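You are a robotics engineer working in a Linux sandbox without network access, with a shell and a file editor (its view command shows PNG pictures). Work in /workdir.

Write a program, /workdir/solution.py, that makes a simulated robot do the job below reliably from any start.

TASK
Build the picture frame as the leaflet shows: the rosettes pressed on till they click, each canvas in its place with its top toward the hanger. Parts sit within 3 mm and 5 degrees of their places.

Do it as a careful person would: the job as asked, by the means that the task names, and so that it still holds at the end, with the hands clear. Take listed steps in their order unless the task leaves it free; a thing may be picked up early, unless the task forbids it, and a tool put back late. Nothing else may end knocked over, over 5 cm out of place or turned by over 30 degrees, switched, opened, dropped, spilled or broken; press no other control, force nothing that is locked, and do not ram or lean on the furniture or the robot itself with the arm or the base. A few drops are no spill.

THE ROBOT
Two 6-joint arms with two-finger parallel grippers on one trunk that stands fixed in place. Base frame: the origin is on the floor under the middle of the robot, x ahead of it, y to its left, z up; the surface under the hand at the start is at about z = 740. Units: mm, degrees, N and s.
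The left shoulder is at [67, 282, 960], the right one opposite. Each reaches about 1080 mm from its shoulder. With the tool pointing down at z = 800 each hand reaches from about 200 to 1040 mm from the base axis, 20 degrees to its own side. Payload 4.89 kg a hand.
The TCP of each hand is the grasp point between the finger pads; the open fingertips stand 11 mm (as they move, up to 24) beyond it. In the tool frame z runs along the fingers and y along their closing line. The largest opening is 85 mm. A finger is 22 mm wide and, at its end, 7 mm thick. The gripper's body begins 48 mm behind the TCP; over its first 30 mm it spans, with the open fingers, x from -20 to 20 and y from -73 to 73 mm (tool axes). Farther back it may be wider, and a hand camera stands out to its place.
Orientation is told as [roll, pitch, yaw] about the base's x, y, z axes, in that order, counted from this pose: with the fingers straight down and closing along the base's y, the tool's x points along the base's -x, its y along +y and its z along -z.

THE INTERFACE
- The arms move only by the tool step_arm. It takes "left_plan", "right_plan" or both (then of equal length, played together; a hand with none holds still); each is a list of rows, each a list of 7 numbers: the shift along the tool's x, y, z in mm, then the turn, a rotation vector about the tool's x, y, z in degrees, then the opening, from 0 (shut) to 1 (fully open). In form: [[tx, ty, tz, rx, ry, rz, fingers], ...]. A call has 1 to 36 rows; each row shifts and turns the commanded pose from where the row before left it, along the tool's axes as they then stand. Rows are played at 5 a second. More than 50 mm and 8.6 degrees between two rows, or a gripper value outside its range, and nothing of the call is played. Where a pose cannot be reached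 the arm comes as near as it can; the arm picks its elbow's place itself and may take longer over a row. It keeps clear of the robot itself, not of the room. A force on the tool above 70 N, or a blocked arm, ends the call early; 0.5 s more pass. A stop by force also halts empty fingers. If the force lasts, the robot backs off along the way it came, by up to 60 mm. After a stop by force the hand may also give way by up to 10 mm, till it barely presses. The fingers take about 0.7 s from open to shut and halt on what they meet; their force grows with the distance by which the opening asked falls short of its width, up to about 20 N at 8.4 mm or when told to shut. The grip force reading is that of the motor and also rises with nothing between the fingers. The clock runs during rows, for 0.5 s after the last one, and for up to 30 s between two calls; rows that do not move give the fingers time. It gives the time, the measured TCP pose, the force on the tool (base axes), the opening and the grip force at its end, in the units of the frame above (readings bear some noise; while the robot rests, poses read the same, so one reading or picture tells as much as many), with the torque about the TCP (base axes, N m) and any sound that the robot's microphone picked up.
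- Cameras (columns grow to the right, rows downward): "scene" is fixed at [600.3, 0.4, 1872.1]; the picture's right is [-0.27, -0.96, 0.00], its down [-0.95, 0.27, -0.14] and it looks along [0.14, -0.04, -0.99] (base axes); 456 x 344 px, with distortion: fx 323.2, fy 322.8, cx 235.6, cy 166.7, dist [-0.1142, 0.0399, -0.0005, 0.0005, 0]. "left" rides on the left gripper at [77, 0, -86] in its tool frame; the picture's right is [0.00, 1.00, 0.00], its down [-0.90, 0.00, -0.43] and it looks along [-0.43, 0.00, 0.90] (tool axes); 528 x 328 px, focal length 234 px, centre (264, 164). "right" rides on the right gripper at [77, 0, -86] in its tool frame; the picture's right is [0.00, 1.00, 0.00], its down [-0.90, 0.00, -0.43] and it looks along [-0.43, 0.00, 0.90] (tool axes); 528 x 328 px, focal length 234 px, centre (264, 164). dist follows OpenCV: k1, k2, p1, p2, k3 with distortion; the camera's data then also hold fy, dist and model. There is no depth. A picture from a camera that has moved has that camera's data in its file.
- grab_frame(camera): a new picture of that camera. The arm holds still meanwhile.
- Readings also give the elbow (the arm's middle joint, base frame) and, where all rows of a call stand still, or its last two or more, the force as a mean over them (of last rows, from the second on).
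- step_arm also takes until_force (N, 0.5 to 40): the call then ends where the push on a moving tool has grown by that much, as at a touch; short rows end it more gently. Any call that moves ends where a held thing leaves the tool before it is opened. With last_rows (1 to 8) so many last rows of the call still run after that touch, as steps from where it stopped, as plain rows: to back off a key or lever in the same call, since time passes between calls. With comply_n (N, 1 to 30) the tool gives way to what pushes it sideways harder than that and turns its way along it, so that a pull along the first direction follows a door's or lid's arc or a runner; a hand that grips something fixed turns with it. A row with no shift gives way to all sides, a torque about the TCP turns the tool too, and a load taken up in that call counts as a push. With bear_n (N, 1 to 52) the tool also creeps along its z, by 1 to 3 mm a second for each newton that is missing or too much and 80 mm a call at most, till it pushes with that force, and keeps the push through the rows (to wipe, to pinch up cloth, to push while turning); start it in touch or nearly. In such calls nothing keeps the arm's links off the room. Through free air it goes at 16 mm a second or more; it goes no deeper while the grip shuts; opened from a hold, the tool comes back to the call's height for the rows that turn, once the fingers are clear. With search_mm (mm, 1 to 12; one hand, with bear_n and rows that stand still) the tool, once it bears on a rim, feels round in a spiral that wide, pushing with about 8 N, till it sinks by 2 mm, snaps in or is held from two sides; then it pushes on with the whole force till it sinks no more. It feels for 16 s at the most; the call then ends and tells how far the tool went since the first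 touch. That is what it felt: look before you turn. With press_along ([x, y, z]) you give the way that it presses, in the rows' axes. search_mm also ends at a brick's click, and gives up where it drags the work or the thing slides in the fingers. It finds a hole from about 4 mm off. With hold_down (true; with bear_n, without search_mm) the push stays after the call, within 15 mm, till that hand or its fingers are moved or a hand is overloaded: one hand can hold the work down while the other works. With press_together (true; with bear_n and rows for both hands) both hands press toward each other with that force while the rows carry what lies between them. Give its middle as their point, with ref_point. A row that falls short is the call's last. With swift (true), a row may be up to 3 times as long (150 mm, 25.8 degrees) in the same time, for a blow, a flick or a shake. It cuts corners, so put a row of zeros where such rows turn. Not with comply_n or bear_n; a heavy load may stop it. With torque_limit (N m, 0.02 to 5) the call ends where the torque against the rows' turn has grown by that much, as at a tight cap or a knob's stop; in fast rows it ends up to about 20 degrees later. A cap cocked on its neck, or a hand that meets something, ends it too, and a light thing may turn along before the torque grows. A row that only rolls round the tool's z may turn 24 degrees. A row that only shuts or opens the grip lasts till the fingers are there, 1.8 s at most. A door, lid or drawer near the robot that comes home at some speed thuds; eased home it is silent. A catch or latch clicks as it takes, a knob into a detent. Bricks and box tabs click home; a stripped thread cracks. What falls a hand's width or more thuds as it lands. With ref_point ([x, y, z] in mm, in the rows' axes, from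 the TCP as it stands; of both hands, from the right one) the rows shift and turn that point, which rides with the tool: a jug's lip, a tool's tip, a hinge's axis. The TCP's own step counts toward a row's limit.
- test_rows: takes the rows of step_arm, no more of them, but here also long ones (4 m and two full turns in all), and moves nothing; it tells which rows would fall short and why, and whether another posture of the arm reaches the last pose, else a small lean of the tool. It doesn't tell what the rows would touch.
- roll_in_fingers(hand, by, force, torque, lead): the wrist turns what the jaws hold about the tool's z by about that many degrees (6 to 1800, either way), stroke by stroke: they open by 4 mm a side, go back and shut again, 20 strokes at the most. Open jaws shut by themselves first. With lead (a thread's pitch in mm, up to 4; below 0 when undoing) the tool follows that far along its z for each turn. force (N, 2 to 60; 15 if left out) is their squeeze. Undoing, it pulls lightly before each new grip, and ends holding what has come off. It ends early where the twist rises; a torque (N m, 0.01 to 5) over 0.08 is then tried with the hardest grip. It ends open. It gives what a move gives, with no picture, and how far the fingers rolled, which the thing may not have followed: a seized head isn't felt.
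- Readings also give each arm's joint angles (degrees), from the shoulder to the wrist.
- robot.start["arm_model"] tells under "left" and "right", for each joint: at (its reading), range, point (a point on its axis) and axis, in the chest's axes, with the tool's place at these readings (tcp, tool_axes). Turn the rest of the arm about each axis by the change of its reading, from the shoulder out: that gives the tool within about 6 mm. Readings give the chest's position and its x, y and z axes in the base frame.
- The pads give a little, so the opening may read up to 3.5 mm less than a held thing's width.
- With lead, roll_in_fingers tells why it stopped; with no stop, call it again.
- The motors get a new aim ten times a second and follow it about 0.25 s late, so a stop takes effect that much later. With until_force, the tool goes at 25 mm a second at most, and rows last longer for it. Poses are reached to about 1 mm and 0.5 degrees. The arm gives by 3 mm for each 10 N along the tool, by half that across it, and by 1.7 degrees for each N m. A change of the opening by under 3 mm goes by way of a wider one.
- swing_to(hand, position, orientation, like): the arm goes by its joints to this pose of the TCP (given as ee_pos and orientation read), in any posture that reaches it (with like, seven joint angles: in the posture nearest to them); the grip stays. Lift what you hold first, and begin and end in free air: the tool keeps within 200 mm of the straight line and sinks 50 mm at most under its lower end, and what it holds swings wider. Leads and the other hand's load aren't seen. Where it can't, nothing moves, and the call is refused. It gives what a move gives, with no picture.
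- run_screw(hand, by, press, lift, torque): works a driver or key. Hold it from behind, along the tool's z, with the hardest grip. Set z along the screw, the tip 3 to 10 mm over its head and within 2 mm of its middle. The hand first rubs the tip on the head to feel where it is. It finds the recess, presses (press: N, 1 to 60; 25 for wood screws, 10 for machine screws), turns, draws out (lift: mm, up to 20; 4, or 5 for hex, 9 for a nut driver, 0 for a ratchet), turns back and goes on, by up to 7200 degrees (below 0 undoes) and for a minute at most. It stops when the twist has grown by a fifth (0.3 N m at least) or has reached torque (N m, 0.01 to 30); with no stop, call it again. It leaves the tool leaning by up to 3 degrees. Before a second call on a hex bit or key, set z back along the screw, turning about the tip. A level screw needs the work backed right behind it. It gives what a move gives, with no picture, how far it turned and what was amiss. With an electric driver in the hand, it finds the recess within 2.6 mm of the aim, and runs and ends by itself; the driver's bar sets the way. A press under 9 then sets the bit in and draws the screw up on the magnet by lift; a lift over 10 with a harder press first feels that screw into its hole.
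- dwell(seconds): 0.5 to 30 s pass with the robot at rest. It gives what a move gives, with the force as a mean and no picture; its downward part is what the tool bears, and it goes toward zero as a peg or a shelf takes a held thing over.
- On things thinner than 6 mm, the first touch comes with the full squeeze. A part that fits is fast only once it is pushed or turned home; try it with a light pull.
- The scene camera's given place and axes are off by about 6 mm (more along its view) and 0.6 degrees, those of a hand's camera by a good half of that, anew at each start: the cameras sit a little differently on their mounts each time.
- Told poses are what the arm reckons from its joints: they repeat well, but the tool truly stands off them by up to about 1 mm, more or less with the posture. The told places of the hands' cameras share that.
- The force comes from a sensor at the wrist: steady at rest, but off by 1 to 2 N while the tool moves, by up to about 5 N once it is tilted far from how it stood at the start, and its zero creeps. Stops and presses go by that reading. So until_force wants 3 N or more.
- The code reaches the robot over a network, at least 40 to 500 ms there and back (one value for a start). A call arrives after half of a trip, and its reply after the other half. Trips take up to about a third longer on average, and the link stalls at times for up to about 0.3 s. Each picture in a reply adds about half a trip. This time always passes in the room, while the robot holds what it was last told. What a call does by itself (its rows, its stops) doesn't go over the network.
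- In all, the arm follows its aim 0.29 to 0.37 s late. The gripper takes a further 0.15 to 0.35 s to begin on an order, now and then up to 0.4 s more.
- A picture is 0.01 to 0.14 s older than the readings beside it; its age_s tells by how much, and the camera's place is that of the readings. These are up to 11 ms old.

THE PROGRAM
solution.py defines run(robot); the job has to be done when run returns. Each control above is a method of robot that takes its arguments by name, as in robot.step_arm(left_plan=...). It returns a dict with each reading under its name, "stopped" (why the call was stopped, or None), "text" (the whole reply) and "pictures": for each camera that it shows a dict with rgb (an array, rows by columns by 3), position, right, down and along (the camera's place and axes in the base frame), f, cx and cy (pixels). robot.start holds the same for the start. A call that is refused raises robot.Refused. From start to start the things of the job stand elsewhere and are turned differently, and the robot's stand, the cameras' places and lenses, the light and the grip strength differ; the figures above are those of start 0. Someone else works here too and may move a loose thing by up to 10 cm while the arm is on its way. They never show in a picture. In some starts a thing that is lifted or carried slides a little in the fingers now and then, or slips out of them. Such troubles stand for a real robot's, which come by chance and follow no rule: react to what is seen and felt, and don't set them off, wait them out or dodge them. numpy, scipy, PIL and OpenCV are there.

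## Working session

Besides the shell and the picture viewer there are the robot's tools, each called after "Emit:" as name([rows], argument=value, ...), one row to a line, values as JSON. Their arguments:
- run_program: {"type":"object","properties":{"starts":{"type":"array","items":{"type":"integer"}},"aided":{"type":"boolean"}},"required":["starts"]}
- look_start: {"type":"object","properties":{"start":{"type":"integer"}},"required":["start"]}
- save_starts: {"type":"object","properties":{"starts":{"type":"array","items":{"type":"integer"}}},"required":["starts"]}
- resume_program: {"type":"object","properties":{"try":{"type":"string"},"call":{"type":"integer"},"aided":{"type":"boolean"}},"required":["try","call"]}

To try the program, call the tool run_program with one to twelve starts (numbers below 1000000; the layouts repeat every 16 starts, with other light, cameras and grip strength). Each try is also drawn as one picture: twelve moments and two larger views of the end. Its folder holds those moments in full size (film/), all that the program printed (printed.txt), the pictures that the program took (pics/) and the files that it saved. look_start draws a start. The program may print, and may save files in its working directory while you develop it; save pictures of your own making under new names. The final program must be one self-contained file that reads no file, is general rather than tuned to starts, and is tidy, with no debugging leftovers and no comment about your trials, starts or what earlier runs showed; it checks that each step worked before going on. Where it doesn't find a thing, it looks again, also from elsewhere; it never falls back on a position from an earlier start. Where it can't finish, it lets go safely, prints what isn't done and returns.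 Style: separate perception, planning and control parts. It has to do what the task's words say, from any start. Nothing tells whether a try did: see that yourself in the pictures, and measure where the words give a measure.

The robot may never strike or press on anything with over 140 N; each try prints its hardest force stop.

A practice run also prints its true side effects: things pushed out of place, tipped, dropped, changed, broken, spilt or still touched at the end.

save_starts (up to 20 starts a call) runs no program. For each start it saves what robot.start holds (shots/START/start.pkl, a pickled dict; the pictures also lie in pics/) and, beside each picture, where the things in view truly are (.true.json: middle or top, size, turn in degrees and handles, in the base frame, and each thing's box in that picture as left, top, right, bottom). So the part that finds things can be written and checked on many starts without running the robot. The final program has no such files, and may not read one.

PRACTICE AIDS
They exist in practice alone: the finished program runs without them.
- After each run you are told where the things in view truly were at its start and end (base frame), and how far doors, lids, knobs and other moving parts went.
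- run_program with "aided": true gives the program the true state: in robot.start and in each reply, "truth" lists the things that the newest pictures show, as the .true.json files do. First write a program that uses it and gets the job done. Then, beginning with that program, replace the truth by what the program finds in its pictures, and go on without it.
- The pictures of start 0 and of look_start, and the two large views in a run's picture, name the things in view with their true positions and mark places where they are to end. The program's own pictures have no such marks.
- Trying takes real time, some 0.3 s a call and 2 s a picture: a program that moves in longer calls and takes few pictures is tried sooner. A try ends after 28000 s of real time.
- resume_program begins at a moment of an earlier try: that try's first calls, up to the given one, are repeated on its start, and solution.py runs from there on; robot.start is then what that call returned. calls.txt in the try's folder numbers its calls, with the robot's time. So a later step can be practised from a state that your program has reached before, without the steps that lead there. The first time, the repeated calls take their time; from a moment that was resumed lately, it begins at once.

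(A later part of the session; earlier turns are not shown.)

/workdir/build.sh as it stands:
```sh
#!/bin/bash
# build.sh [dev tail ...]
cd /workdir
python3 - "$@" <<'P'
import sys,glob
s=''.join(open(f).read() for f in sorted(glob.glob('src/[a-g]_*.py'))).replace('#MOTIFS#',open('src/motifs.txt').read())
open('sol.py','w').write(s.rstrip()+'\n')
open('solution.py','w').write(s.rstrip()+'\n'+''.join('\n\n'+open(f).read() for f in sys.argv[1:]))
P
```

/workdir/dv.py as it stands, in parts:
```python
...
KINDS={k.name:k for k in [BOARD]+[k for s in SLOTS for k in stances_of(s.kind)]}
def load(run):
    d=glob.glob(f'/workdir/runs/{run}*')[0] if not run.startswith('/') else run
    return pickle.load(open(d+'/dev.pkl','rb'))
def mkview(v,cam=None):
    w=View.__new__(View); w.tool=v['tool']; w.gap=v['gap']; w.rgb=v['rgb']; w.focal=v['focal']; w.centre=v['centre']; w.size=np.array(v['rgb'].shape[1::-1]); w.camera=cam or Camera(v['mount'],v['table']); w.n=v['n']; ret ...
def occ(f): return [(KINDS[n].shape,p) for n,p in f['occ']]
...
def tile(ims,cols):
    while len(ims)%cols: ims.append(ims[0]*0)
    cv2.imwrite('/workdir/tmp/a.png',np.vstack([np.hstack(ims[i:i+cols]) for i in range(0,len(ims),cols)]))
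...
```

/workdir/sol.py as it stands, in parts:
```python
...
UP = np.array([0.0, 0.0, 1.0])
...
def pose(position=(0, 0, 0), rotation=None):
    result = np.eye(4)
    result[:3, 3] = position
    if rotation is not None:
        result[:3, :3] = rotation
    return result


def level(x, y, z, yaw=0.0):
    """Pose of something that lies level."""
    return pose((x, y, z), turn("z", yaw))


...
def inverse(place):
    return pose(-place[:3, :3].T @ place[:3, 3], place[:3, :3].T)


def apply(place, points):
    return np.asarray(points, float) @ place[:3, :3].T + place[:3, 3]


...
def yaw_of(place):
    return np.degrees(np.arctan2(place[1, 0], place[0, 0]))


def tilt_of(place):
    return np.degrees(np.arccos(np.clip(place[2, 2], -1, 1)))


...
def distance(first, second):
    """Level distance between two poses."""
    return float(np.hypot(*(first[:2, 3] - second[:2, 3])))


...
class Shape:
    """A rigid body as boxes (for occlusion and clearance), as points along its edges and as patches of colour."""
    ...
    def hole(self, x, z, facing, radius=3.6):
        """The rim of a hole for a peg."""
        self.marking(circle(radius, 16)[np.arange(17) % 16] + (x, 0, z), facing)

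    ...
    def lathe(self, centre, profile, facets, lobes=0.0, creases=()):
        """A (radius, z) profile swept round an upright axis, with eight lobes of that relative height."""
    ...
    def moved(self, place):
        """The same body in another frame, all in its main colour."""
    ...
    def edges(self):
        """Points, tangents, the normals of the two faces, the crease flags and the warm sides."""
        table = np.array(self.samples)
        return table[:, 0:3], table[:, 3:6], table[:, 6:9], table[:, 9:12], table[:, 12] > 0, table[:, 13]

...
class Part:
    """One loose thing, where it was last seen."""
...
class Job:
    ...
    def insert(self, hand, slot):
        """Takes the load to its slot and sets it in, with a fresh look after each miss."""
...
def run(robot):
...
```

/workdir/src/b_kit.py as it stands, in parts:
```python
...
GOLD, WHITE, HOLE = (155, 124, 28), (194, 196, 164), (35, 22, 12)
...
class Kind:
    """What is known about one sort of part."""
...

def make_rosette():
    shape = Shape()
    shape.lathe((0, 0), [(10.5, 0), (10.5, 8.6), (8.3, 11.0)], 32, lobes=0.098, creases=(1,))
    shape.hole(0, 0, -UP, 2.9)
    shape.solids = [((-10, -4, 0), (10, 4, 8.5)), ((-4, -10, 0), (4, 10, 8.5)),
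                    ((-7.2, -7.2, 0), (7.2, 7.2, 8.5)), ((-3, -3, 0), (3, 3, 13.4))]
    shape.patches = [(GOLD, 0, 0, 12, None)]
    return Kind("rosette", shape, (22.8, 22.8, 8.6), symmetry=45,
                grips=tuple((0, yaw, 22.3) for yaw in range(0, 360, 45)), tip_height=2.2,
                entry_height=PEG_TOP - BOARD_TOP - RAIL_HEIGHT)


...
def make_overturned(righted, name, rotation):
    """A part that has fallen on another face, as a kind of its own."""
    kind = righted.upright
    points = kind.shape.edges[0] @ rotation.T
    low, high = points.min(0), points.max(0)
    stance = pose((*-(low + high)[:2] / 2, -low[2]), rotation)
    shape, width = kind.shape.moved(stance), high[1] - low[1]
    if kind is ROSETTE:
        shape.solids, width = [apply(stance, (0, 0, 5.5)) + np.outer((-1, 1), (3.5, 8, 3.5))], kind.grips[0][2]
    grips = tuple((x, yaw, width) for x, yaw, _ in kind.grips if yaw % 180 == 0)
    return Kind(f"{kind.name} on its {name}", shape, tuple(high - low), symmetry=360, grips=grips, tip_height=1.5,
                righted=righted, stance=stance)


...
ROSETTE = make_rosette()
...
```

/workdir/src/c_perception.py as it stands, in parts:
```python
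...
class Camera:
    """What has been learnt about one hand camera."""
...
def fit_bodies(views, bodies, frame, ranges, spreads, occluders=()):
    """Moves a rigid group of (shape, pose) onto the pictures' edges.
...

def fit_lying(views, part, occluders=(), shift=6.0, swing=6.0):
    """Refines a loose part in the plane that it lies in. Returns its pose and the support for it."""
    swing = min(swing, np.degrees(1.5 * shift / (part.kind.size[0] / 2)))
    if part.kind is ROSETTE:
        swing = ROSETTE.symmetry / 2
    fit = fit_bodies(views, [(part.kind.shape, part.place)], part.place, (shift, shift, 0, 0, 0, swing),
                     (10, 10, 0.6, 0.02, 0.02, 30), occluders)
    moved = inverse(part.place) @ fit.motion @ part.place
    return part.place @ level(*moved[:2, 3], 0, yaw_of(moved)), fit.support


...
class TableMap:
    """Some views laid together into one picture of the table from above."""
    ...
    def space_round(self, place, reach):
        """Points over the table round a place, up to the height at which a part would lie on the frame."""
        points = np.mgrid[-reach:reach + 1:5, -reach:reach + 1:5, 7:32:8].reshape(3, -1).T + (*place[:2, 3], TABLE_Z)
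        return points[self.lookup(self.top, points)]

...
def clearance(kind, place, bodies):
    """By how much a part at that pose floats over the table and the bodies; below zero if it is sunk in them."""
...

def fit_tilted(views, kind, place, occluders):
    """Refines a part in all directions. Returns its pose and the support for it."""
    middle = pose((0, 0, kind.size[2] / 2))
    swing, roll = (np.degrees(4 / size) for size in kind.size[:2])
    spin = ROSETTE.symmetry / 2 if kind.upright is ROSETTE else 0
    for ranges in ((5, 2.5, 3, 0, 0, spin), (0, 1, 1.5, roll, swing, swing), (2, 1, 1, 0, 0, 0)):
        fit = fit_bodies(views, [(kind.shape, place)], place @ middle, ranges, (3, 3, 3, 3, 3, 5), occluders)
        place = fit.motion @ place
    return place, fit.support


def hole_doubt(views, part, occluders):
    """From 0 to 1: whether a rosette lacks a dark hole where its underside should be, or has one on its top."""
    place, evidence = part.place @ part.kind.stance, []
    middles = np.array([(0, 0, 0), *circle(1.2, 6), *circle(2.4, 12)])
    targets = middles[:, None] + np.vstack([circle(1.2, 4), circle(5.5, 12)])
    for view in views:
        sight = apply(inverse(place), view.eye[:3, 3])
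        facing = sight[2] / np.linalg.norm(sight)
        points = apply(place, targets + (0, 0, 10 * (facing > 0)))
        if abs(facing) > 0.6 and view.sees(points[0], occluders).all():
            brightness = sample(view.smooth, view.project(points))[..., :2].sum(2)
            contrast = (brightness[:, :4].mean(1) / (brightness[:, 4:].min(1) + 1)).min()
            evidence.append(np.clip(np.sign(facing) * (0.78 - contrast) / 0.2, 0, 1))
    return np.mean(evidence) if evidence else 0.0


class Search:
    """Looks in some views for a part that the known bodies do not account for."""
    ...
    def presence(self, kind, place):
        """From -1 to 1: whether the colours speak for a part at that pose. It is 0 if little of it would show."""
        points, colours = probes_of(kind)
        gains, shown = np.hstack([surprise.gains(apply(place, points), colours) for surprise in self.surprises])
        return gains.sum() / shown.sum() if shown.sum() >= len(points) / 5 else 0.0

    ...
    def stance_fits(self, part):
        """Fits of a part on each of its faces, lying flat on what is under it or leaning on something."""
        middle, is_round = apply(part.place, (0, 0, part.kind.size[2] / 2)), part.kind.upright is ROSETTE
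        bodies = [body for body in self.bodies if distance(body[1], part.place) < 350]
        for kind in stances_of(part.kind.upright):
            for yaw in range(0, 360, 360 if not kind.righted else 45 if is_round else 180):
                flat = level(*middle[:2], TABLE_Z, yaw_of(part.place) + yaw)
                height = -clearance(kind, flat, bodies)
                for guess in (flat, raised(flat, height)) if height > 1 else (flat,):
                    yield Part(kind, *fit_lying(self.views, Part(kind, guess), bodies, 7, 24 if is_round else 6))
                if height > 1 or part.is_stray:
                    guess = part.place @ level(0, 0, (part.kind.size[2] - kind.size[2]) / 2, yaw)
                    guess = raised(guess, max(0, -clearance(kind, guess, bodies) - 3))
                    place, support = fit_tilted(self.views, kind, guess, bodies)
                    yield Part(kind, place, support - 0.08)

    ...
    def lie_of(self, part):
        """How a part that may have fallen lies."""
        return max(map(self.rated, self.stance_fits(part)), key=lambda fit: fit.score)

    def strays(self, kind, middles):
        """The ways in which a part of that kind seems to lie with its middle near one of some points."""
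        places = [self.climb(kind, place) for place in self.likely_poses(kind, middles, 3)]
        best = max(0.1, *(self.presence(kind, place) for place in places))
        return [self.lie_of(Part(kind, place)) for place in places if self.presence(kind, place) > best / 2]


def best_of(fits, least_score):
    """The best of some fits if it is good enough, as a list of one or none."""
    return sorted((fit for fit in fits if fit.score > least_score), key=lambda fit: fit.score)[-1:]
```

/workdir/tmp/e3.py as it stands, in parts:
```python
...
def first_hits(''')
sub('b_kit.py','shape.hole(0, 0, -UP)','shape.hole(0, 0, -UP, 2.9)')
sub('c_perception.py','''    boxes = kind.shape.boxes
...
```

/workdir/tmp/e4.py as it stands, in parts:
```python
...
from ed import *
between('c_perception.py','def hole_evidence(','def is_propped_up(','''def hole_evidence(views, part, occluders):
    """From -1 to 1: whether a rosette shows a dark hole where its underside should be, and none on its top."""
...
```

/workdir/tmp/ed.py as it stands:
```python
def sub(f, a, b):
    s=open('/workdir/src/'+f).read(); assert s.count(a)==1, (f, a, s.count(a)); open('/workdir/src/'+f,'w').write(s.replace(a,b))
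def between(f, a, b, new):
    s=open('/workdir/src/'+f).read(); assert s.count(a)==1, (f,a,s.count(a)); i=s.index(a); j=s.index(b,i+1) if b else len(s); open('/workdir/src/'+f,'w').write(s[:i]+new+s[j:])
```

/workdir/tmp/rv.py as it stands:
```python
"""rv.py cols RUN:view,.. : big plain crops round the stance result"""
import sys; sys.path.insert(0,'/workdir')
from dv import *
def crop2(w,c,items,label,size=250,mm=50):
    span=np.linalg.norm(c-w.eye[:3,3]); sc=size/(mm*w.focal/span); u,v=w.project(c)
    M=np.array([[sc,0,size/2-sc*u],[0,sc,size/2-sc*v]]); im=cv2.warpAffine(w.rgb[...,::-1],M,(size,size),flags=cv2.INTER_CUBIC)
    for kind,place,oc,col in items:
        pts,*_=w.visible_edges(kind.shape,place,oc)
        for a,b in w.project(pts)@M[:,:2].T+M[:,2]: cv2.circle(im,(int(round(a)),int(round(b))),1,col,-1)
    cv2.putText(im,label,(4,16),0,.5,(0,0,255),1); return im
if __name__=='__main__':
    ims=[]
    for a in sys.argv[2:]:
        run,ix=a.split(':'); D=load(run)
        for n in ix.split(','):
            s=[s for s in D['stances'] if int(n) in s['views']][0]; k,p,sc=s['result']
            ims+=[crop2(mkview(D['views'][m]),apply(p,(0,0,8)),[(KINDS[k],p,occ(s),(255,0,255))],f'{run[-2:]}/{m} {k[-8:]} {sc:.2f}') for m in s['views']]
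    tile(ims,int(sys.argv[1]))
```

```bash
cd /workdir && nproc && cat > tmp/t7.py <<'E'
"""replays recorded stance / stray cases"""
import sys,time; sys.path.insert(0,'/workdir')
from dv import *
from multiprocessing import Pool
np.set_printoptions(precision=1,suppress=True,linewidth=200)
cv2.setNumThreads(1)
def setup(run):
    D=load(run); cams={}
    for v in D['views']: cams[v['hand']]=Camera(v['mount'],v['table'])
    V=lambda n: mkview(D['views'][n],cams[D['views'][n]['hand']])
    return D,V,TableMap([V(n) for n in range(8)])
def desc(p): return f'{p.kind.name:27s} {p.place[:3,3]} yaw {yaw_of(p.place):4.0f} tilt {tilt_of(p.place):2.0f} {p.score:.2f}'
def job(run):
    D,V,tm=setup(run); out=[]; res={}; seen=set()
    sv={tuple(s['views']) for s in D['strays'] or []}
    for s in D['stances'] or []:
        key=tuple(s['views'])
        if not key or key in seen: continue
        seen.add(key); views=[V(n) for n in key]; t=time.time()
        st=[x for x in D['strays'] or [] if tuple(x['views'])==key]
        wide=st and np.ptp(st[0]['middles'][:,1])>120
        S=Search(views,occ(st[0] if st else s),tm)
        if wide: fits=S.strays(KINDS[st[0]['kind']],st[0]['middles'].astype(float))
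        else:
            part=Part(KINDS[s['kind']],s['place']); fits=[S.lie_of(part)]
            if fits[0].score<0.7: fits+=S.strays(part.kind.upright,tm.space_round(part.place,50))
        b=best_of(fits,-9); old=[x for x in D['stances'] if tuple(x['views'])==key]; o=max((x['result'] for x in old),key=lambda r:r[2])
        out.append(f"{run[-2:]}/{key[0]:3d} {'W' if wide else ' '} old {desc(Part(KINDS[o[0]],o[1],o[2]))} | "+(desc(b[0])+f' cl {clearance(b[0].kind,b[0].place,S.bodies):.1f} pr {S.presence(b[0].kind,b[0].place):.2f}' if b else '-')+f' {time.time()-t:.0f}s')
        if b: res[key]=(b[0].kind.name,b[0].place,b[0].score,(st[0] if st else s)['occ'])
    pickle.dump(res,open(f'/workdir/tmp/re_{run}.pkl','wb'))
    return '\n'.join(out)
if __name__=='__main__':
    runs=[r[14:] for a in sys.argv[1:] for r in sorted(glob.glob(f'/workdir/runs/{a}*'))]
    with Pool(4) as p:
        for o in p.imap(job,runs): print(o,flush=True)
E
OMP_NUM_THREADS=1 OPENBLAS_NUM_THREADS=1 python3 tmp/t7.py 016 > tmp/t7.out 2>&1; sed 's/ on its/:/g; s/   */ /g' tmp/t7.out
```

```text
2
48/ 26 W old long rail: side [844.7 11.2 740. ] yaw 68 tilt 0 0.58 | long rail [844.7 11.4 757.4] yaw 68 tilt 0 0.43 cl -0.0 pr 0.31 38s
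48/ 29 old long rail: back [841.3 5.7 740. ] yaw -112 tilt 0 0.43 | long rail [835.1 -12.8 753.7] yaw 68 tilt 0 0.61 cl 0.0 pr 0.39 34s
48/ 40 W old long rail [851.8 -30.5 749.6] yaw 54 tilt 7 0.76 | long rail [851.8 -30.5 749.6] yaw 54 tilt 7 0.75 cl -0.5 pr 0.34 33s
48/ 43 old long rail [740.4 -40.4 740. ] yaw -105 tilt 0 0.89 | long rail [740.4 -40.4 740. ] yaw -105 tilt 0 0.96 cl 0.0 pr 0.46 2s
48/ 46 old long rail [852.3 -30.8 750. ] yaw 54 tilt 8 0.79 | long rail [852.3 -30.8 750. ] yaw 54 tilt 8 0.79 cl -0.2 pr 0.36 7s
48/ 76 old rosette [ 820.8 -417.7 740. ] yaw -16 tilt 0 0.82 | rosette [ 820.8 -417.7 740. ] yaw -16 tilt 0 0.94 cl 0.0 pr 0.59 2s
49/ 37 old short rail [ 937.7 -332.1 740. ] yaw 25 tilt 0 0.90 | short rail [ 937.7 -332.1 740. ] yaw 25 tilt 0 0.99 cl 0.0 pr 0.53 3s
49/ 43 old short rail [ 869. -217. 740.] yaw 6 tilt 0 0.95 | short rail [ 869. -217. 740.] yaw 6 tilt 0 1.04 cl 0.0 pr 0.50 3s
49/ 53 W old short rail: side [ 938.7 -341.3 740. ] yaw 22 tilt 0 0.82 | short rail: side [ 938.7 -341.3 740. ] yaw 22 tilt 0 0.86 cl 0.0 pr 0.49 10s
49/ 56 old short rail: side [ 938.6 -341.4 740. ] yaw 22 tilt 0 0.85 | short rail: side [ 938.6 -341.4 740. ] yaw 22 tilt 0 0.91 cl 0.0 pr 0.54 6s
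49/ 62 old short rail [680.4 -19.8 740. ] yaw 105 tilt 0 0.89 | short rail [680.4 -19.8 740. ] yaw 105 tilt 0 0.95 cl 0.0 pr 0.45 3s
49/ 80 W old rosette: back [914.3 -2.6 740. ] yaw 41 tilt 0 0.95 | rosette [911.6 7.1 762. ] yaw -0 tilt 0 0.76 cl 0.0 pr 0.54 11s
49/ 83 old rosette [912.6 6.3 762.9] yaw -1 tilt 2 0.70 | rosette [912.8 6.3 762. ] yaw 45 tilt 0 0.83 cl 0.0 pr 0.47 11s
49/ 93 old rosette [ 919.8 -201.8 740. ] yaw 90 tilt 0 0.86 | rosette [ 919.8 -201.8 740. ] yaw 90 tilt 0 0.97 cl 0.0 pr 0.58 3s
49/107 W old short divider [1078.7 -74.2 740. ] yaw 29 tilt 0 0.28 | short divider: side [928.4 -78.2 756. ] yaw 122 tilt 21 0.66 cl -0.4 pr 0.42 18s
49/118 W old short divider: back [1044.9 -45. 740. ] yaw -99 tilt 0 0.24 | short divider: back [1046.1 -44. 740. ] yaw 82 tilt 0 0.26 cl 0.0 pr 0.35 19s
49/134 W old short divider: side [1044.3 -29.3 740. ] yaw -99 tilt 0 0.22 | short divider: side [1033.5 -36.1 753.5] yaw -109 tilt 14 0.07 cl 1.4 pr 0.22 17s
49/145 W old short divider: back [1047.7 -36.6 740. ] yaw 82 tilt 0 0.28 | short divider: back [1041.8 -41.9 747.7] yaw -93 tilt 7 0.22 cl 1.7 pr 0.37 13s
49/156 W old short divider: back [1046.8 -43.8 740. ] yaw 82 tilt 0 0.39 | short divider: side [928.7 -78.3 756.5] yaw 122 tilt 23 0.77 cl 0.5 pr 0.51 13s
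50/ 32 old long rail [694.3 139.8 740. ] yaw 68 tilt 0 0.79 | long rail [694.3 139.8 740. ] yaw 68 tilt 0 0.85 cl 0.0 pr 0.46 3s
50/ 38 old long rail [692.6 137.7 740. ] yaw 67 tilt 0 0.81 | long rail [692.6 137.7 740. ] yaw 67 tilt 0 0.88 cl 0.0 pr 0.46 3s
50/ 43 W old long rail [816.9 118.1 757.2] yaw 76 tilt 8 0.79 | long rail [816.9 118.1 757.2] yaw 76 tilt 8 0.77 cl 0.4 pr 0.32 31s
50/ 46 old long rail [816.9 118.1 756.7] yaw 76 tilt 8 0.74 | long rail [816.9 118.1 756.7] yaw 76 tilt 8 0.76 cl 0.1 pr 0.43 9s
50/ 79 old rosette [ 794.9 -232.8 740. ] yaw -4 tilt 0 0.91 | rosette [ 794.9 -232.8 740. ] yaw -4 tilt 0 1.02 cl 0.0 pr 0.58 3s
50/ 89 old long divider [939.9 320. 740. ] yaw -45 tilt 0 0.90 | long divider [939.9 320. 740. ] yaw -45 tilt 0 0.90 cl 0.0 pr 0.31 3s
50/ 94 W old long divider: side [833.5 110.3 757.8] yaw 120 tilt 5 0.87 | long divider: side [833.5 110.3 757.8] yaw 120 tilt 5 0.91 cl 1.1 pr 0.56 31s
50/ 97 old long divider: side [833.5 110.6 757.1] yaw 120 tilt 5 0.83 | long divider: side [833.5 110.6 757.1] yaw 120 tilt 5 0.88 cl 0.1 pr 0.58 9s
50/103 old long divider [659.7 -80.1 740. ] yaw -90 tilt 0 0.84 | long divider [659.7 -80.1 740. ] yaw -90 tilt 0 0.85 cl 0.0 pr 0.33 3s
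50/123 W old hill canvas [815.8 4.1 762. ] yaw -138 tilt 2 0.69 | hill canvas [815.9 4.4 760.4] yaw -138 tilt 0 0.79 cl 0.0 pr 0.42 7s
50/126 old hill canvas [815.7 3.9 761.7] yaw -138 tilt 1 0.82 | hill canvas [815.7 4.1 760.4] yaw -138 tilt 0 0.86 cl 0.0 pr 0.40 2s
51/ 26 old long rail [720.3 -30.1 740. ] yaw 87 tilt 0 0.79 | long rail [720.3 -30.1 740. ] yaw 87 tilt 0 0.71 cl 0.0 pr 0.09 3s
51/ 41 W old short rail [789.8 36.9 761.5] yaw 161 tilt 13 0.48 | short rail [789.8 36.9 761.5] yaw 161 tilt 13 0.39 cl 0.4 pr 0.14 15s
51/ 44 old rosette [ 685.6 -213.6 740. ] yaw -5 tilt 0 0.95 | rosette [ 685.6 -213.6 740. ] yaw -5 tilt 0 0.93 cl 0.0 pr 0.26 3s
51/ 47 old short rail [789.7 37.8 761.3] yaw 161 tilt 12 0.71 | short rail [789.7 37.8 761.3] yaw 161 tilt 12 0.72 cl 0.0 pr 0.41 8s
51/ 69 old poppy canvas [814.9 214.3 740. ] yaw 88 tilt 0 0.88 | poppy canvas [814.9 214.3 740. ] yaw 88 tilt 0 0.93 cl 0.0 pr 0.43 1s
51/ 72 old long divider [1003. 21.3 740. ] yaw 90 tilt 0 0.78 | long divider [1003. 21.3 740. ] yaw 90 tilt 0 0.73 cl 0.0 pr 0.18 1s
51/ 73 old rosette [ 685.5 -213.6 740. ] yaw -6 tilt 0 0.96 | rosette [ 685.5 -213.6 740. ] yaw -6 tilt 0 0.94 cl 0.0 pr 0.24 3s
52/ 42 old short rail [ 899.6 -360.1 740. ] yaw -60 tilt 0 0.85 | short rail [ 899.6 -360.1 740. ] yaw -60 tilt 0 0.91 cl 0.0 pr 0.46 3s
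52/ 48 old short rail [ 704.6 -345.3 740. ] yaw 3 tilt 0 0.96 | short rail [ 704.6 -345.3 740. ] yaw 3 tilt 0 1.04 cl 0.0 pr 0.51 3s
52/ 67 old rosette [ 974.4 -513.4 740. ] yaw -26 tilt 0 0.75 | rosette [ 971.7 -512.8 753.4] yaw 1 tilt 0 0.18 cl -0.0 pr -0.20 32s
52/ 78 old rosette [ 974.6 -513.5 740. ] yaw -25 tilt 0 0.76 | rosette [ 974.6 -513.5 740. ] yaw -25 tilt 0 0.90 cl 0.0 pr 0.63 2s
52/ 81 old rosette: back [ 863. -412.4 740. ] yaw 178 tilt 0 0.89 | rosette: back [ 863. -412.4 740. ] yaw 178 tilt 0 1.03 cl 0.0 pr 0.66 3s
52/ 86 old rosette: back [ 811.1 -454.2 740. ] yaw 50 tilt 0 0.89 | rosette: back [ 811.1 -454.2 740. ] yaw 50 tilt 0 0.95 cl 0.0 pr 0.51 23s
52/ 91 old rosette [ 818. -428. 740.] yaw -1 tilt 0 0.44 | rosette: side [ 816.4 -424.7 740.2] yaw -121 tilt 20 0.65 cl -1.2 pr 0.57 25s
52/ 96 old rosette [ 974.7 -513.4 740. ] yaw -25 tilt 0 0.81 | rosette [ 972.6 -512.7 753.4] yaw -27 tilt 0 0.13 cl -0.0 pr -0.22 6s
52/107 old rosette [ 974.5 -513.8 740. ] yaw -25 tilt 0 0.76 | rosette [ 974.5 -513.8 740. ] yaw -25 tilt 0 0.89 cl 0.0 pr 0.63 1s
52/110 old rosette [ 817.4 -428.4 740. ] yaw -10 tilt 0 0.44 | rosette: side [ 820.9 -426.4 741. ] yaw 60 tilt 17 0.60 cl -0.3 pr 0.51 26s
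52/115 old rosette [ 974.8 -513.4 740. ] yaw -25 tilt 0 0.78 | rosette [ 967.6 -514.7 753.4] yaw -22 tilt 0 0.06 cl -0.0 pr -0.29 9s
52/126 old rosette [ 974.4 -513.4 740. ] yaw -20 tilt 0 0.67 | rosette [ 974.4 -513.4 740. ] yaw -20 tilt 0 0.80 cl 0.0 pr 0.61 3s
52/129 old rosette: side [ 819. -429.4 740. ] yaw -49 tilt 0 0.54 | rosette: side [ 820.9 -426.7 740.7] yaw 60 tilt 17 0.66 cl -0.7 pr 0.53 29s
52/134 old rosette [ 974.8 -513.1 740. ] yaw -25 tilt 0 0.71 | rosette [ 973.2 -512. 753.4] yaw -25 tilt 0 0.20 cl -0.0 pr -0.18 9s
52/145 old rosette [ 974.5 -513.5 740. ] yaw 14 tilt 0 0.69 | rosette [ 974.5 -513.5 740. ] yaw 14 tilt 0 0.81 cl 0.0 pr 0.59 2s
52/148 old rosette [ 817.7 -428.2 740. ] yaw -2 tilt 0 0.46 | rosette: side [ 821. -426.6 740.3] yaw 60 tilt 17 0.61 cl -1.1 pr 0.54 28s
52/154 old rosette [ 974.6 -513.5 740. ] yaw -27 tilt 0 0.72 | rosette [ 971.6 -512.7 753.4] yaw 2 tilt 0 0.16 cl -0.0 pr -0.19 23s
54/ 26 W old long rail: side [895.1 355.3 740. ] yaw -107 tilt 0 0.60 | long rail: side [895.1 355.3 740. ] yaw -107 tilt 0 0.66 cl 0.0 pr 0.52 16s
54/ 29 old long rail: side [894.7 355.2 740. ] yaw -107 tilt 0 0.60 | long rail: side [894.7 355.2 740. ] yaw -107 tilt 0 0.65 cl 0.0 pr 0.50 27s
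54/ 34 W old long rail: side [894.8 355.3 740. ] yaw -107 tilt 0 0.51 | long rail: side [894.8 355.3 740. ] yaw -107 tilt 0 0.56 cl 0.0 pr 0.51 18s
54/ 37 old long rail: side [894.8 355.2 740. ] yaw -107 tilt 0 0.58 | long rail: side [894.8 355.2 740. ] yaw -107 tilt 0 0.63 cl 0.0 pr 0.50 33s
54/ 42 W old long rail: side [894.6 355.4 740. ] yaw -107 tilt 0 0.58 | long rail: side [894.6 355.4 740. ] yaw -107 tilt 0 0.63 cl 0.0 pr 0.50 18s
54/ 45 old long rail: side [894.9 355.3 740. ] yaw -107 tilt 0 0.61 | long rail: side [894.9 355.3 740. ] yaw -107 tilt 0 0.66 cl 0.0 pr 0.49 26s
54/ 50 W old long rail: side [894.8 355.3 740. ] yaw -107 tilt 0 0.52 | long rail: side [894.8 355.3 740. ] yaw -107 tilt 0 0.58 cl 0.0 pr 0.52 24s
54/ 53 old harbour canvas [939.8 286.5 740. ] yaw -97 tilt 0 0.72 | harbour canvas [939.8 286.5 740. ] yaw -97 tilt 0 0.74 cl 0.0 pr 0.35 1s
54/ 56 old long rail: side [894.9 355.3 740. ] yaw -107 tilt 0 0.58 | long rail: side [894.9 355.3 740. ] yaw -107 tilt 0 0.63 cl 0.0 pr 0.50 18s
54/ 61 W old long rail [907.8 361.4 740. ] yaw 73 tilt 0 0.15 | long rail: side [899.3 351. 740. ] yaw -106 tilt 2 0.61 cl -0.6 pr 0.52 11s
54/ 72 old long rail: side [900.1 350.8 740. ] yaw -106 tilt 0 0.60 | long rail: side [900.5 350.8 739.6] yaw -106 tilt 1 0.67 cl -0.8 pr 0.49 14s
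54/ 77 W old long rail: side [899.7 350.8 740. ] yaw -106 tilt 0 0.59 | long rail: side [899.7 350.8 740. ] yaw -106 tilt 0 0.64 cl 0.0 pr 0.50 14s
54/ 80 old long rail: side [899.9 350.6 740. ] yaw -106 tilt 0 0.61 | long rail: side [899.9 350.6 740. ] yaw -106 tilt 0 0.66 cl 0.0 pr 0.50 9s
54/ 85 W old long rail: side [899.8 350.7 740. ] yaw -106 tilt 0 0.55 | long rail: side [899.8 350.7 740. ] yaw -106 tilt 0 0.60 cl 0.0 pr 0.51 7s
54/ 88 old long rail: side [899.8 350.7 740. ] yaw -106 tilt 0 0.63 | long rail: side [899.8 350.7 740. ] yaw -106 tilt 0 0.68 cl 0.0 pr 0.51 7s
54/ 94 old long rail [ 780.4 -319.6 740. ] yaw -0 tilt 0 0.86 | long rail [ 780.4 -319.6 740. ] yaw -0 tilt 0 0.94 cl 0.0 pr 0.50 1s
54/119 W old rosette: side [847.5 -39.3 748.3] yaw -119 tilt 9 0.48 | rosette: side [849. -38.2 749.6] yaw 114 tilt 0 0.76 cl -0.0 pr 0.61 5s
54/122 old rosette [851.3 -38.2 750.2] yaw -109 tilt 3 0.66 | rosette [851.6 -38.4 749.6] yaw -109 tilt 0 0.82 cl 0.0 pr 0.60 4s
54/153 W old short divider: side [830.9 13.1 760.3] yaw -21 tilt 1 0.75 | short divider: side [831. 13.2 759.9] yaw -22 tilt 0 0.84 cl 0.0 pr 0.46 9s
54/156 old short divider: side [831. 13. 761.3] yaw -22 tilt 2 0.79 | short divider: side [831.1 13.2 759.9] yaw -22 tilt 0 0.83 cl 0.0 pr 0.32 4s
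54/162 old short divider [680.6 19.8 740. ] yaw 60 tilt 0 0.64 | short divider [680.6 19.8 740. ] yaw 60 tilt 0 0.68 cl 0.0 pr 0.39 8s
54/177 W old harbour canvas [716.8 392.6 758. ] yaw -99 tilt 1 0.72 | harbour canvas [716.8 392.6 757.4] yaw -100 tilt 0 0.84 cl -0.0 pr 0.47 3s
54/180 old harbour canvas [716.8 392.5 757.6] yaw -100 tilt 1 0.79 | harbour canvas [716.9 392.4 757.4] yaw -100 tilt 0 0.88 cl -0.0 pr 0.43 1s
54/206 old palm canvas [940.5 240.1 740. ] yaw -15 tilt 0 0.91 | palm canvas [940.5 240.1 740. ] yaw -15 tilt 0 0.93 cl 0.0 pr 0.33 1s
55/ 31 W old long rail [880. -30.5 740. ] yaw 125 tilt 0 0.55 | long rail [892.5 -51.8 751. ] yaw 125 tilt 0 0.81 cl -0.0 pr 0.41 28s
55/ 34 old long rail: side [880.5 -35. 740. ] yaw -55 tilt 0 0.47 | long rail: back [881.2 -32.7 754.5] yaw 125 tilt 0 0.33 cl 0.0 pr 0.23 43s
55/ 45 W old long rail [892.2 -51.5 751.4] yaw 125 tilt 0 0.75 | long rail [892.2 -51.6 751. ] yaw 125 tilt 0 0.85 cl -0.0 pr 0.43 37s
55/ 48 old long rail [892.4 -51.5 750.9] yaw 125 tilt 0 0.81 | long rail [892.3 -51.6 751. ] yaw 125 tilt 0 0.92 cl 0.0 pr 0.40 10s
55/ 64 old short rail [ 720. -100.1 740. ] yaw -90 tilt 0 0.92 | short rail [ 720. -100.1 740. ] yaw -90 tilt 0 1.00 cl 0.0 pr 0.51 3s
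55/ 75 old rosette [ 700.9 -377.8 740. ] yaw 1 tilt 0 0.90 | rosette [ 700.9 -377.8 740. ] yaw 1 tilt 0 1.00 cl 0.0 pr 0.56 2s
55/ 97 old long divider [720.5 -40.1 740. ] yaw -90 tilt 0 0.84 | long divider [720.5 -40.1 740. ] yaw -90 tilt 0 0.88 cl 0.0 pr 0.39 3s
55/107 W old short divider [ 817.4 -137. 762.1] yaw 125 tilt 1 0.86 | short divider [ 817.3 -137. 761.7] yaw 125 tilt 0 1.07 cl 0.0 pr 0.65 18s
55/110 old short divider [ 817.5 -136.9 762. ] yaw 125 tilt 0 0.84 | short divider [ 817.4 -136.9 761.7] yaw 125 tilt 0 1.00 cl 0.0 pr 0.62 6s
55/133 old hill canvas [851.4 419.8 740. ] yaw -51 tilt 0 0.60 | hill canvas [852.8 416.9 757.4] yaw -51 tilt 0 0.13 cl -0.0 pr -0.35 7s
55/136 old harbour canvas [834.4 440.6 758.1] yaw -114 tilt 0 0.88 | harbour canvas [834.5 440.5 757.4] yaw -114 tilt 0 1.06 cl -0.0 pr 0.58 2s
55/162 old poppy canvas [804.4 141.2 740. ] yaw 26 tilt 0 0.59 | poppy canvas [804.4 141.2 740. ] yaw 26 tilt 0 0.64 cl 0.0 pr 0.42 6s
56/ 45 old short rail [707.6 99.5 740. ] yaw 134 tilt 0 0.90 | short rail [707.6 99.5 740. ] yaw 134 tilt 0 0.95 cl 0.0 pr 0.43 2s
56/ 60 old rosette [714.3 -10.9 740. ] yaw -20 tilt 0 0.90 | rosette [714.3 -10.9 740. ] yaw -20 tilt 0 1.03 cl 0.0 pr 0.62 3s
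56/ 78 old long divider [ 960.2 -260.3 740. ] yaw 45 tilt 0 0.83 | long divider [ 960.2 -260.3 740. ] yaw 45 tilt 0 0.87 cl 0.0 pr 0.39 2s
56/ 83 W old long divider: side [ 762.2 -173. 761.9] yaw -148 tilt 2 0.76 | long divider: side [ 762. -172.9 761.7] yaw -148 tilt 0 0.84 cl 0.0 pr 0.50 29s
56/ 86 old long divider: side [ 762.2 -173. 761.6] yaw -148 tilt 0 0.84 | long divider: side [ 762.2 -173. 761.7] yaw -148 tilt 0 0.95 cl 0.0 pr 0.51 9s
56/ 92 old long divider [ 678.5 -159.8 740. ] yaw 105 tilt 0 0.82 | long divider [ 678.5 -159.8 740. ] yaw 105 tilt 0 0.89 cl 0.0 pr 0.45 3s
56/137 W old sunflower canvas [778.5 -28.2 766.1] yaw -1 tilt 17 0.83 | sunflower canvas [778.5 -28.2 766.1] yaw -1 tilt 17 0.91 cl 0.1 pr 0.56 7s
56/140 old sunflower canvas [778.5 -28.1 766. ] yaw -1 tilt 17 0.86 | sunflower canvas [778.5 -28.1 766. ] yaw -1 tilt 17 0.89 cl -0.1 pr 0.44 4s
58/ 32 old long rail [707.8 213.9 757.8] yaw 82 tilt 1 0.83 | long rail [707.6 214. 757.4] yaw 82 tilt 0 0.96 cl -0.0 pr 0.49 42s
58/ 52 W old rosette: back [879.3 37.5 753. ] yaw 112 tilt 40 0.86 | rosette: back [873.4 39.4 751. ] yaw 33 tilt 0 0.94 cl 0.0 pr 0.43 11s
58/ 55 old rosette: back [876.2 37.1 751.6] yaw 72 tilt 24 0.90 | rosette: back [876.2 37.1 751.6] yaw 72 tilt 24 0.87 cl -0.6 pr 0.37 10s
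58/ 61 old rosette [ 776. -187.7 740. ] yaw 17 tilt 0 0.82 | rosette [ 776. -187.7 740. ] yaw 17 tilt 0 0.95 cl 0.0 pr 0.62 3s
58/ 86 old rosette: back [ 794.2 -126.5 740. ] yaw 147 tilt 0 0.61 | rosette [ 797.2 -124.7 774.5] yaw -24 tilt 0 0.22 cl -0.0 pr -0.14 11s
58/ 99 old rosette: back [ 798.9 -126.1 740. ] yaw -50 tilt 0 0.60 | rosette [ 799.1 -127.2 774.5] yaw 2 tilt 0 0.23 cl 0.0 pr -0.20 11s
58/112 old rosette: side [ 796.1 -126.7 740. ] yaw 153 tilt 0 0.58 | rosette [ 797.5 -125. 774.5] yaw -29 tilt 0 0.26 cl -0.0 pr -0.14 9s
58/125 old rosette [ 794.8 -130.8 740. ] yaw -5 tilt 0 0.46 | rosette [ 797.2 -125. 774.5] yaw -33 tilt 0 0.21 cl -0.0 pr -0.13 8s
58/138 old rosette [ 794.5 -130.2 740. ] yaw -18 tilt 0 0.62 | rosette [ 797.2 -125.6 774.5] yaw -33 tilt 0 0.21 cl 0.0 pr -0.14 8s
58/151 old rosette: back [ 795.9 -126.3 740. ] yaw -51 tilt 0 0.66 | rosette [ 797.3 -125.1 774.5] yaw -34 tilt 0 0.23 cl 0.0 pr -0.12 6s
58/164 old rosette [ 794.2 -130.1 740. ] yaw -9 tilt 0 0.55 | rosette [ 798.6 -126. 774.5] yaw -43 tilt 0 0.15 cl 0.0 pr -0.17 7s
58/177 old rosette: side [ 797.9 -114.7 743.8] yaw -136 tilt 0 0.76 | rosette [ 798.5 -126.9 774.5] yaw -16 tilt 0 0.16 cl 0.0 pr -0.20 11s
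58/190 old rosette: back [ 794.9 -106.3 746. ] yaw 3 tilt 1 0.71 | rosette [ 797.2 -124.9 774.5] yaw -28 tilt 0 0.24 cl 0.0 pr -0.14 9s
58/203 old rosette: side [ 796.8 -134.7 740. ] yaw -75 tilt 0 0.50 | rosette [ 799. -126.8 774.5] yaw -1 tilt 0 0.12 cl 0.0 pr -0.19 5s
58/214 W old rosette: back [873.5 41.9 750.9] yaw -7 tilt 14 0.84 | rosette: back [872.8 39.9 750.1] yaw 33 tilt 0 0.91 cl 0.0 pr 0.46 5s
58/217 old rosette: back [873.6 38.8 750.4] yaw 34 tilt 7 0.85 | rosette: back [873.6 38.8 750.4] yaw 34 tilt 7 0.82 cl -0.2 pr 0.35 4s
58/230 old rosette: side [ 796.8 -134.7 740. ] yaw -75 tilt 0 0.39 | rosette [ 799.2 -127.3 774.5] yaw -2 tilt 0 0.09 cl 0.0 pr -0.18 5s
58/241 W old rosette: back [878.7 38.1 752.8] yaw 111 tilt 38 0.84 | rosette: back [872.9 39.8 750.1] yaw 33 tilt 0 0.91 cl 0.0 pr 0.48 4s
58/244 old rosette: back [875.9 37.4 751.6] yaw 73 tilt 24 0.88 | rosette: back [875.9 37.4 751.6] yaw 73 tilt 24 0.84 cl 0.2 pr 0.36 4s
58/257 old rosette: back [ 798.5 -125.8 740. ] yaw -51 tilt 0 0.73 | rosette [ 797.3 -125.3 774.5] yaw -33 tilt 0 0.24 cl 0.0 pr -0.13 4s
59/ 41 W old short rail [682.5 270.8 757.6] yaw 157 tilt 0 0.67 | short rail [682.5 270.7 757.4] yaw 157 tilt 0 0.86 cl -0.0 pr 0.44 24s
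59/ 44 old short rail [681.3 271.2 758.1] yaw 157 tilt 1 0.84 | short rail [681.2 271.1 757.4] yaw 157 tilt 0 0.97 cl -0.0 pr 0.50 6s
59/ 67 old rosette: back [858.3 288.3 740. ] yaw 46 tilt 0 0.82 | rosette: back [858.3 288.3 740. ] yaw 46 tilt 0 0.83 cl 0.0 pr 0.36 2s
59/ 72 old rosette [817.9 312.9 740. ] yaw 97 tilt 0 0.47 | rosette: side [813.6 314.6 740.8] yaw 92 tilt 19 0.86 cl -0.7 pr 0.60 6s
59/ 84 old rosette [823.5 261.5 740. ] yaw -84 tilt 0 0.92 | rosette [823.5 261.5 740. ] yaw -84 tilt 0 1.04 cl 0.0 pr 0.61 2s
59/ 94 old long divider [959. 240.4 740. ] yaw -30 tilt 0 0.86 | long divider [959. 240.4 740. ] yaw -30 tilt 0 0.90 cl 0.0 pr 0.39 2s
59/104 W old short divider [771.9 -45.2 761.8] yaw 18 tilt 16 0.77 | short divider [771.9 -45.2 761.8] yaw 18 tilt 16 0.82 cl 1.0 pr 0.51 11s
59/107 old short divider [772.2 -45.4 761.8] yaw 18 tilt 17 0.85 | short divider [772.2 -45.4 761.8] yaw 18 tilt 17 0.86 cl 1.0 pr 0.40 4s
59/132 W old cat canvas [810.7 -19.5 761.6] yaw -58 tilt 2 0.69 | cat canvas [810.4 -19.8 761.7] yaw -58 tilt 0 0.87 cl -0.0 pr 0.48 4s
59/135 old cat canvas [811.2 -20.5 761.5] yaw -58 tilt 1 0.78 | cat canvas [811.5 -20.5 761.7] yaw -58 tilt 0 0.84 cl -0.0 pr 0.27 2s
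```

```bash
cd /workdir && python3 - <<'E'
import sys; sys.path.insert(0,'tmp')
from ed import *
b='b_kit.py'; c='c_perception.py'
between(b,'def make_rosette():','    return Kind("rosette"','''def rosette_shape(lobes):
    shape, core = Shape(), 11.0 / (1 + lobes / 2)
    shape.lathe((0, 0), [(core, 0), (core, 8.6), (core - 2.2, 11.0)], 32, lobes, creases=(1,))
    shape.hole(0, 0, -UP, 2.9)
    shape.solids = [((-10, -4, 0), (10, 4, 8.5)), ((-4, -10, 0), (4, 10, 8.5)),
                    ((-7.2, -7.2, 0), (7.2, 7.2, 8.5)), ((-3, -3, 0), (3, 3, 13.4))]
    shape.patches = [(GOLD, 0, 0, 12, None)]
    return shape


def make_rosette():
''')
sub(b,'Kind("rosette", shape, (22.8','Kind("rosette", rosette_shape(0.098), (22.8')
sub(b,'''    points = kind.shape.edges[0] @ rotation.T
''','''    shape = rosette_shape(0) if kind is ROSETTE else kind.shape
    points = shape.edges[0] @ rotation.T
''')
sub(b,'shape, width = kind.shape.moved(stance), high[1] - low[1]','shape, width = shape.moved(stance), high[1] - low[1]')
sub(c,'''def fit_lying(views, part, occluders=(), shift=6.0, swing=6.0):
    """Refines a loose part in the plane that it lies in. Returns its pose and the support for it."""
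''','''def fit_lying(views, part, occluders=(), shift=6.0, swing=6.0, slide=0.0):
    """Refines a loose part in the plane that it lies in. Returns its pose and the support for it."""
''')
sub(c,'part.place, (shift, shift, 0, 0, 0, swing),','part.place, (max(shift, slide), shift, 0, 0, 0, swing),')
between(c,'def fit_tilted','def hole_doubt','''def fit_tilted(views, kind, place, occluders, slide):
    """Refines a part in all directions. Returns its pose and the support for it."""
    middle = pose((0, 0, kind.size[2] / 2))
    swing, roll = (np.degrees(4 / size) for size in kind.size[:2])
    spin = ROSETTE.symmetry / 2 if kind.upright is ROSETTE else 0
    for ranges in ((slide, 2.5, 3, 0, 0, spin), (0, 1, 1.5, roll, swing, swing), (slide, 1, 1, 0, 0, 0)):
        fit = fit_bodies(views, [(kind.shape, place)], place @ middle, ranges, (slide, 3, 3, 3, 3, 5), occluders)
        place = fit.motion @ place
    if kind.righted and kind.upright is ROSETTE:
        alike = (place @ kind.stance @ level(0, 0, 0, angle) @ inverse(kind.stance) for angle in range(0, 360, 2))
        place = min(alike, key=tilt_of)
    return place, fit.support


''')
sub(c,'''        bodies = [body for body in self.bodies if distance(body[1], part.place) < 350]
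''','''        bodies = [body for body in self.bodies if distance(body[1], part.place) < 350]
        swing, slide = 24 if is_round else 6, max(4, part.kind.size[0] / 10)
''')
sub(c,'bodies, 7, 24 if is_round else 6))','bodies, 7, swing, slide))')
sub(c,'fit_tilted(self.views, kind, guess, bodies)','fit_tilted(self.views, kind, guess, bodies, slide)')
E
./build.sh src/dev.py; sed -i 's/Pool(4)/Pool(2)/' tmp/t7.py
OMP_NUM_THREADS=1 OPENBLAS_NUM_THREADS=1 python3 tmp/t7.py 016_start48 016_start55 016_start52 016_start59 016_start58 013_start31 > tmp/t7b.out 2>&1; sed 's/ on its/:/g; s/   */ /g' tmp/t7b.out | grep -v "pr -0" | cut -d'|' -f1,2 | sed 's/ old .*|/ /' 
```

```text
48/ 26 W  long rail [834.9 -11.6 752.8] yaw 68 tilt 2 0.75 cl 0.5 pr 0.35 20s
48/ 29  long rail [835.1 -12.8 753.7] yaw 68 tilt 0 0.61 cl 0.0 pr 0.38 17s
48/ 40 W  long rail [851.8 -30.5 749.6] yaw 54 tilt 7 0.75 cl -0.5 pr 0.34 14s
48/ 43  long rail [740.4 -40.4 740. ] yaw -105 tilt 0 0.96 cl 0.0 pr 0.46 1s
48/ 46  long rail [852.3 -30.8 750. ] yaw 54 tilt 8 0.79 cl -0.2 pr 0.36 4s
48/ 76  rosette [ 820.8 -417.7 740. ] yaw -16 tilt 0 0.93 cl 0.0 pr 0.58 1s
55/ 31 W  long rail [892.5 -51.8 751. ] yaw 125 tilt 0 0.81 cl -0.0 pr 0.41 15s
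55/ 34  long rail [892.6 -51.8 750.8] yaw 125 tilt 1 0.90 cl -0.2 pr 0.39 5s
55/ 45 W  long rail [892.2 -51.6 751. ] yaw 125 tilt 0 0.85 cl -0.0 pr 0.43 19s
55/ 48  long rail [892.3 -51.6 751. ] yaw 125 tilt 0 0.92 cl 0.0 pr 0.40 5s
55/ 64  short rail [ 720. -100.1 740. ] yaw -90 tilt 0 1.00 cl 0.0 pr 0.51 1s
55/ 75  rosette [ 700.9 -377.8 740. ] yaw 1 tilt 0 0.99 cl 0.0 pr 0.56 1s
55/ 97  long divider [720.5 -40.1 740. ] yaw -90 tilt 0 0.88 cl 0.0 pr 0.39 1s
55/107 W  short divider [ 817.3 -137. 761.7] yaw 125 tilt 0 1.07 cl 0.0 pr 0.65 6s
55/110  short divider [ 817.4 -136.9 761.7] yaw 125 tilt 0 1.00 cl 0.0 pr 0.62 3s
55/136  harbour canvas [834.5 440.5 757.4] yaw -114 tilt 0 1.06 cl -0.0 pr 0.58 1s
55/162  poppy canvas [804.4 141.2 740. ] yaw 26 tilt 0 0.64 cl 0.0 pr 0.42 2s
52/ 42  short rail [ 899.6 -360.1 740. ] yaw -60 tilt 0 0.91 cl 0.0 pr 0.46 2s
52/ 48  short rail [ 704.6 -345.3 740. ] yaw 3 tilt 0 1.04 cl 0.0 pr 0.51 1s
52/ 78  rosette [ 974.6 -513.5 740. ] yaw -25 tilt 0 0.89 cl 0.0 pr 0.63 1s
52/ 81  rosette: back [ 862.9 -412.5 740. ] yaw -173 tilt 0 1.09 cl 0.0 pr 0.68 1s
52/ 86  rosette: back [ 811. -454.1 740. ] yaw 58 tilt 0 0.95 cl 0.0 pr 0.53 9s
52/ 91  rosette: side [ 819.2 -424.2 740.5] yaw 61 tilt 11 0.65 cl -0.0 pr 0.51 14s
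52/107  rosette [ 974.5 -513.8 740. ] yaw -25 tilt 0 0.90 cl 0.0 pr 0.63 1s
52/110  rosette: side [ 818.7 -425.2 740.4] yaw 60 tilt 8 0.67 cl 0.0 pr 0.52 13s
52/126  rosette [ 974.4 -513.4 740. ] yaw -21 tilt 0 0.80 cl 0.0 pr 0.62 1s
52/129  rosette: side [ 818.4 -425.3 740.2] yaw 60 tilt 7 0.71 cl -0.2 pr 0.52 12s
52/145  rosette [ 974.5 -513.5 740. ] yaw 14 tilt 0 0.82 cl 0.0 pr 0.59 1s
52/148  rosette: side [ 818.8 -425.3 739.7] yaw 60 tilt 8 0.67 cl -0.7 pr 0.54 13s
59/ 41 W  short rail [682.5 270.7 757.4] yaw 157 tilt 0 0.86 cl -0.0 pr 0.44 10s
59/ 44  short rail [681.2 271.1 757.4] yaw 157 tilt 0 0.97 cl -0.0 pr 0.50 3s
59/ 67  rosette: back [858.4 288.1 740. ] yaw 33 tilt 0 0.82 cl 0.0 pr 0.37 1s
59/ 72  rosette: side [817.1 314.8 739.8] yaw 92 tilt 5 0.81 cl -0.5 pr 0.56 4s
59/ 84  rosette [823.5 261.5 740. ] yaw -84 tilt 0 1.04 cl 0.0 pr 0.61 1s
59/ 94  long divider [959. 240.4 740. ] yaw -30 tilt 0 0.90 cl 0.0 pr 0.39 1s
59/104 W  short divider [771.9 -45.2 761.8] yaw 18 tilt 16 0.82 cl 1.0 pr 0.51 9s
59/107  short divider [772.2 -45.4 761.8] yaw 18 tilt 17 0.86 cl 1.0 pr 0.40 3s
59/132 W  cat canvas [810.4 -19.8 761.7] yaw -58 tilt 0 0.87 cl -0.0 pr 0.48 3s
59/135  cat canvas [811.5 -20.5 761.7] yaw -58 tilt 0 0.84 cl -0.0 pr 0.27 1s
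58/ 32  long rail [707.6 214. 757.4] yaw 82 tilt 0 0.96 cl -0.0 pr 0.49 22s
58/ 52 W  rosette: back [873.4 39.3 751. ] yaw 19 tilt 0 0.95 cl 0.0 pr 0.46 5s
58/ 55  rosette: back [873. 39.5 751. ] yaw 22 tilt 0 0.87 cl -0.0 pr 0.38 4s
58/ 61  rosette [ 776. -187.7 740. ] yaw 17 tilt 0 0.95 cl 0.0 pr 0.62 1s
58/214 W  rosette: back [872.9 39.7 750.1] yaw 18 tilt 0 0.94 cl -0.0 pr 0.46 6s
58/217  rosette: back [872.6 39.4 750.1] yaw 19 tilt 0 0.81 cl -0.0 pr 0.38 5s
58/241 W  rosette: back [872.9 39.7 750.1] yaw 23 tilt 0 0.94 cl 0.0 pr 0.49 6s
58/244  rosette: back [872.5 39.8 750.1] yaw 23 tilt 0 0.87 cl -0.0 pr 0.34 5s
multiprocessing.pool.RemoteTraceback: 
"""
Traceback (most recent call last):
 File "/workdir/tmp/t7.py", line 16, in job
 for s in D['stances'] or []:
 ~^^^^^^^^^^^
KeyError: 'stances'
"""

The above exception was the direct cause of the following exception:

Traceback (most recent call last):
 File "/workdir/tmp/t7.py", line 35, in <module>
 for o in p.imap(job,runs): print(o,flush=True)
 ~~~~~~^^^^^^^^^^
KeyError: 'stances'
```

```bash
cd /workdir && cat > tmp/rr.py <<'E'
"""rr.py cols mm RUN:view,.. : crops of replayed results"""
import sys; sys.path.insert(0,'/workdir'); sys.path.insert(0,'/workdir/tmp')
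from rv import *
ims=[]
for a in sys.argv[3:]:
    run,ix=a.split(':'); D=load(run); R=pickle.load(open(f'/workdir/tmp/re_{run}.pkl','rb'))
    for n in ix.split(','):
        key=[k for k in R if int(n) in k][0]; k,p,sc,oc=R[key]
        ims+=[crop2(mkview(D['views'][m]),apply(p,(0,0,8)),[(KINDS[k],p,occ(dict(occ=oc)),(255,0,255))],f'{run[-2:]}/{m} {k[-8:]} {sc:.2f}',260,float(sys.argv[2])) for m in key]
tile(ims,int(sys.argv[1]))
E
python3 tmp/rr.py 6 40 016_start52:91,129 016_start59:72,67
```

```text
(no output)
```

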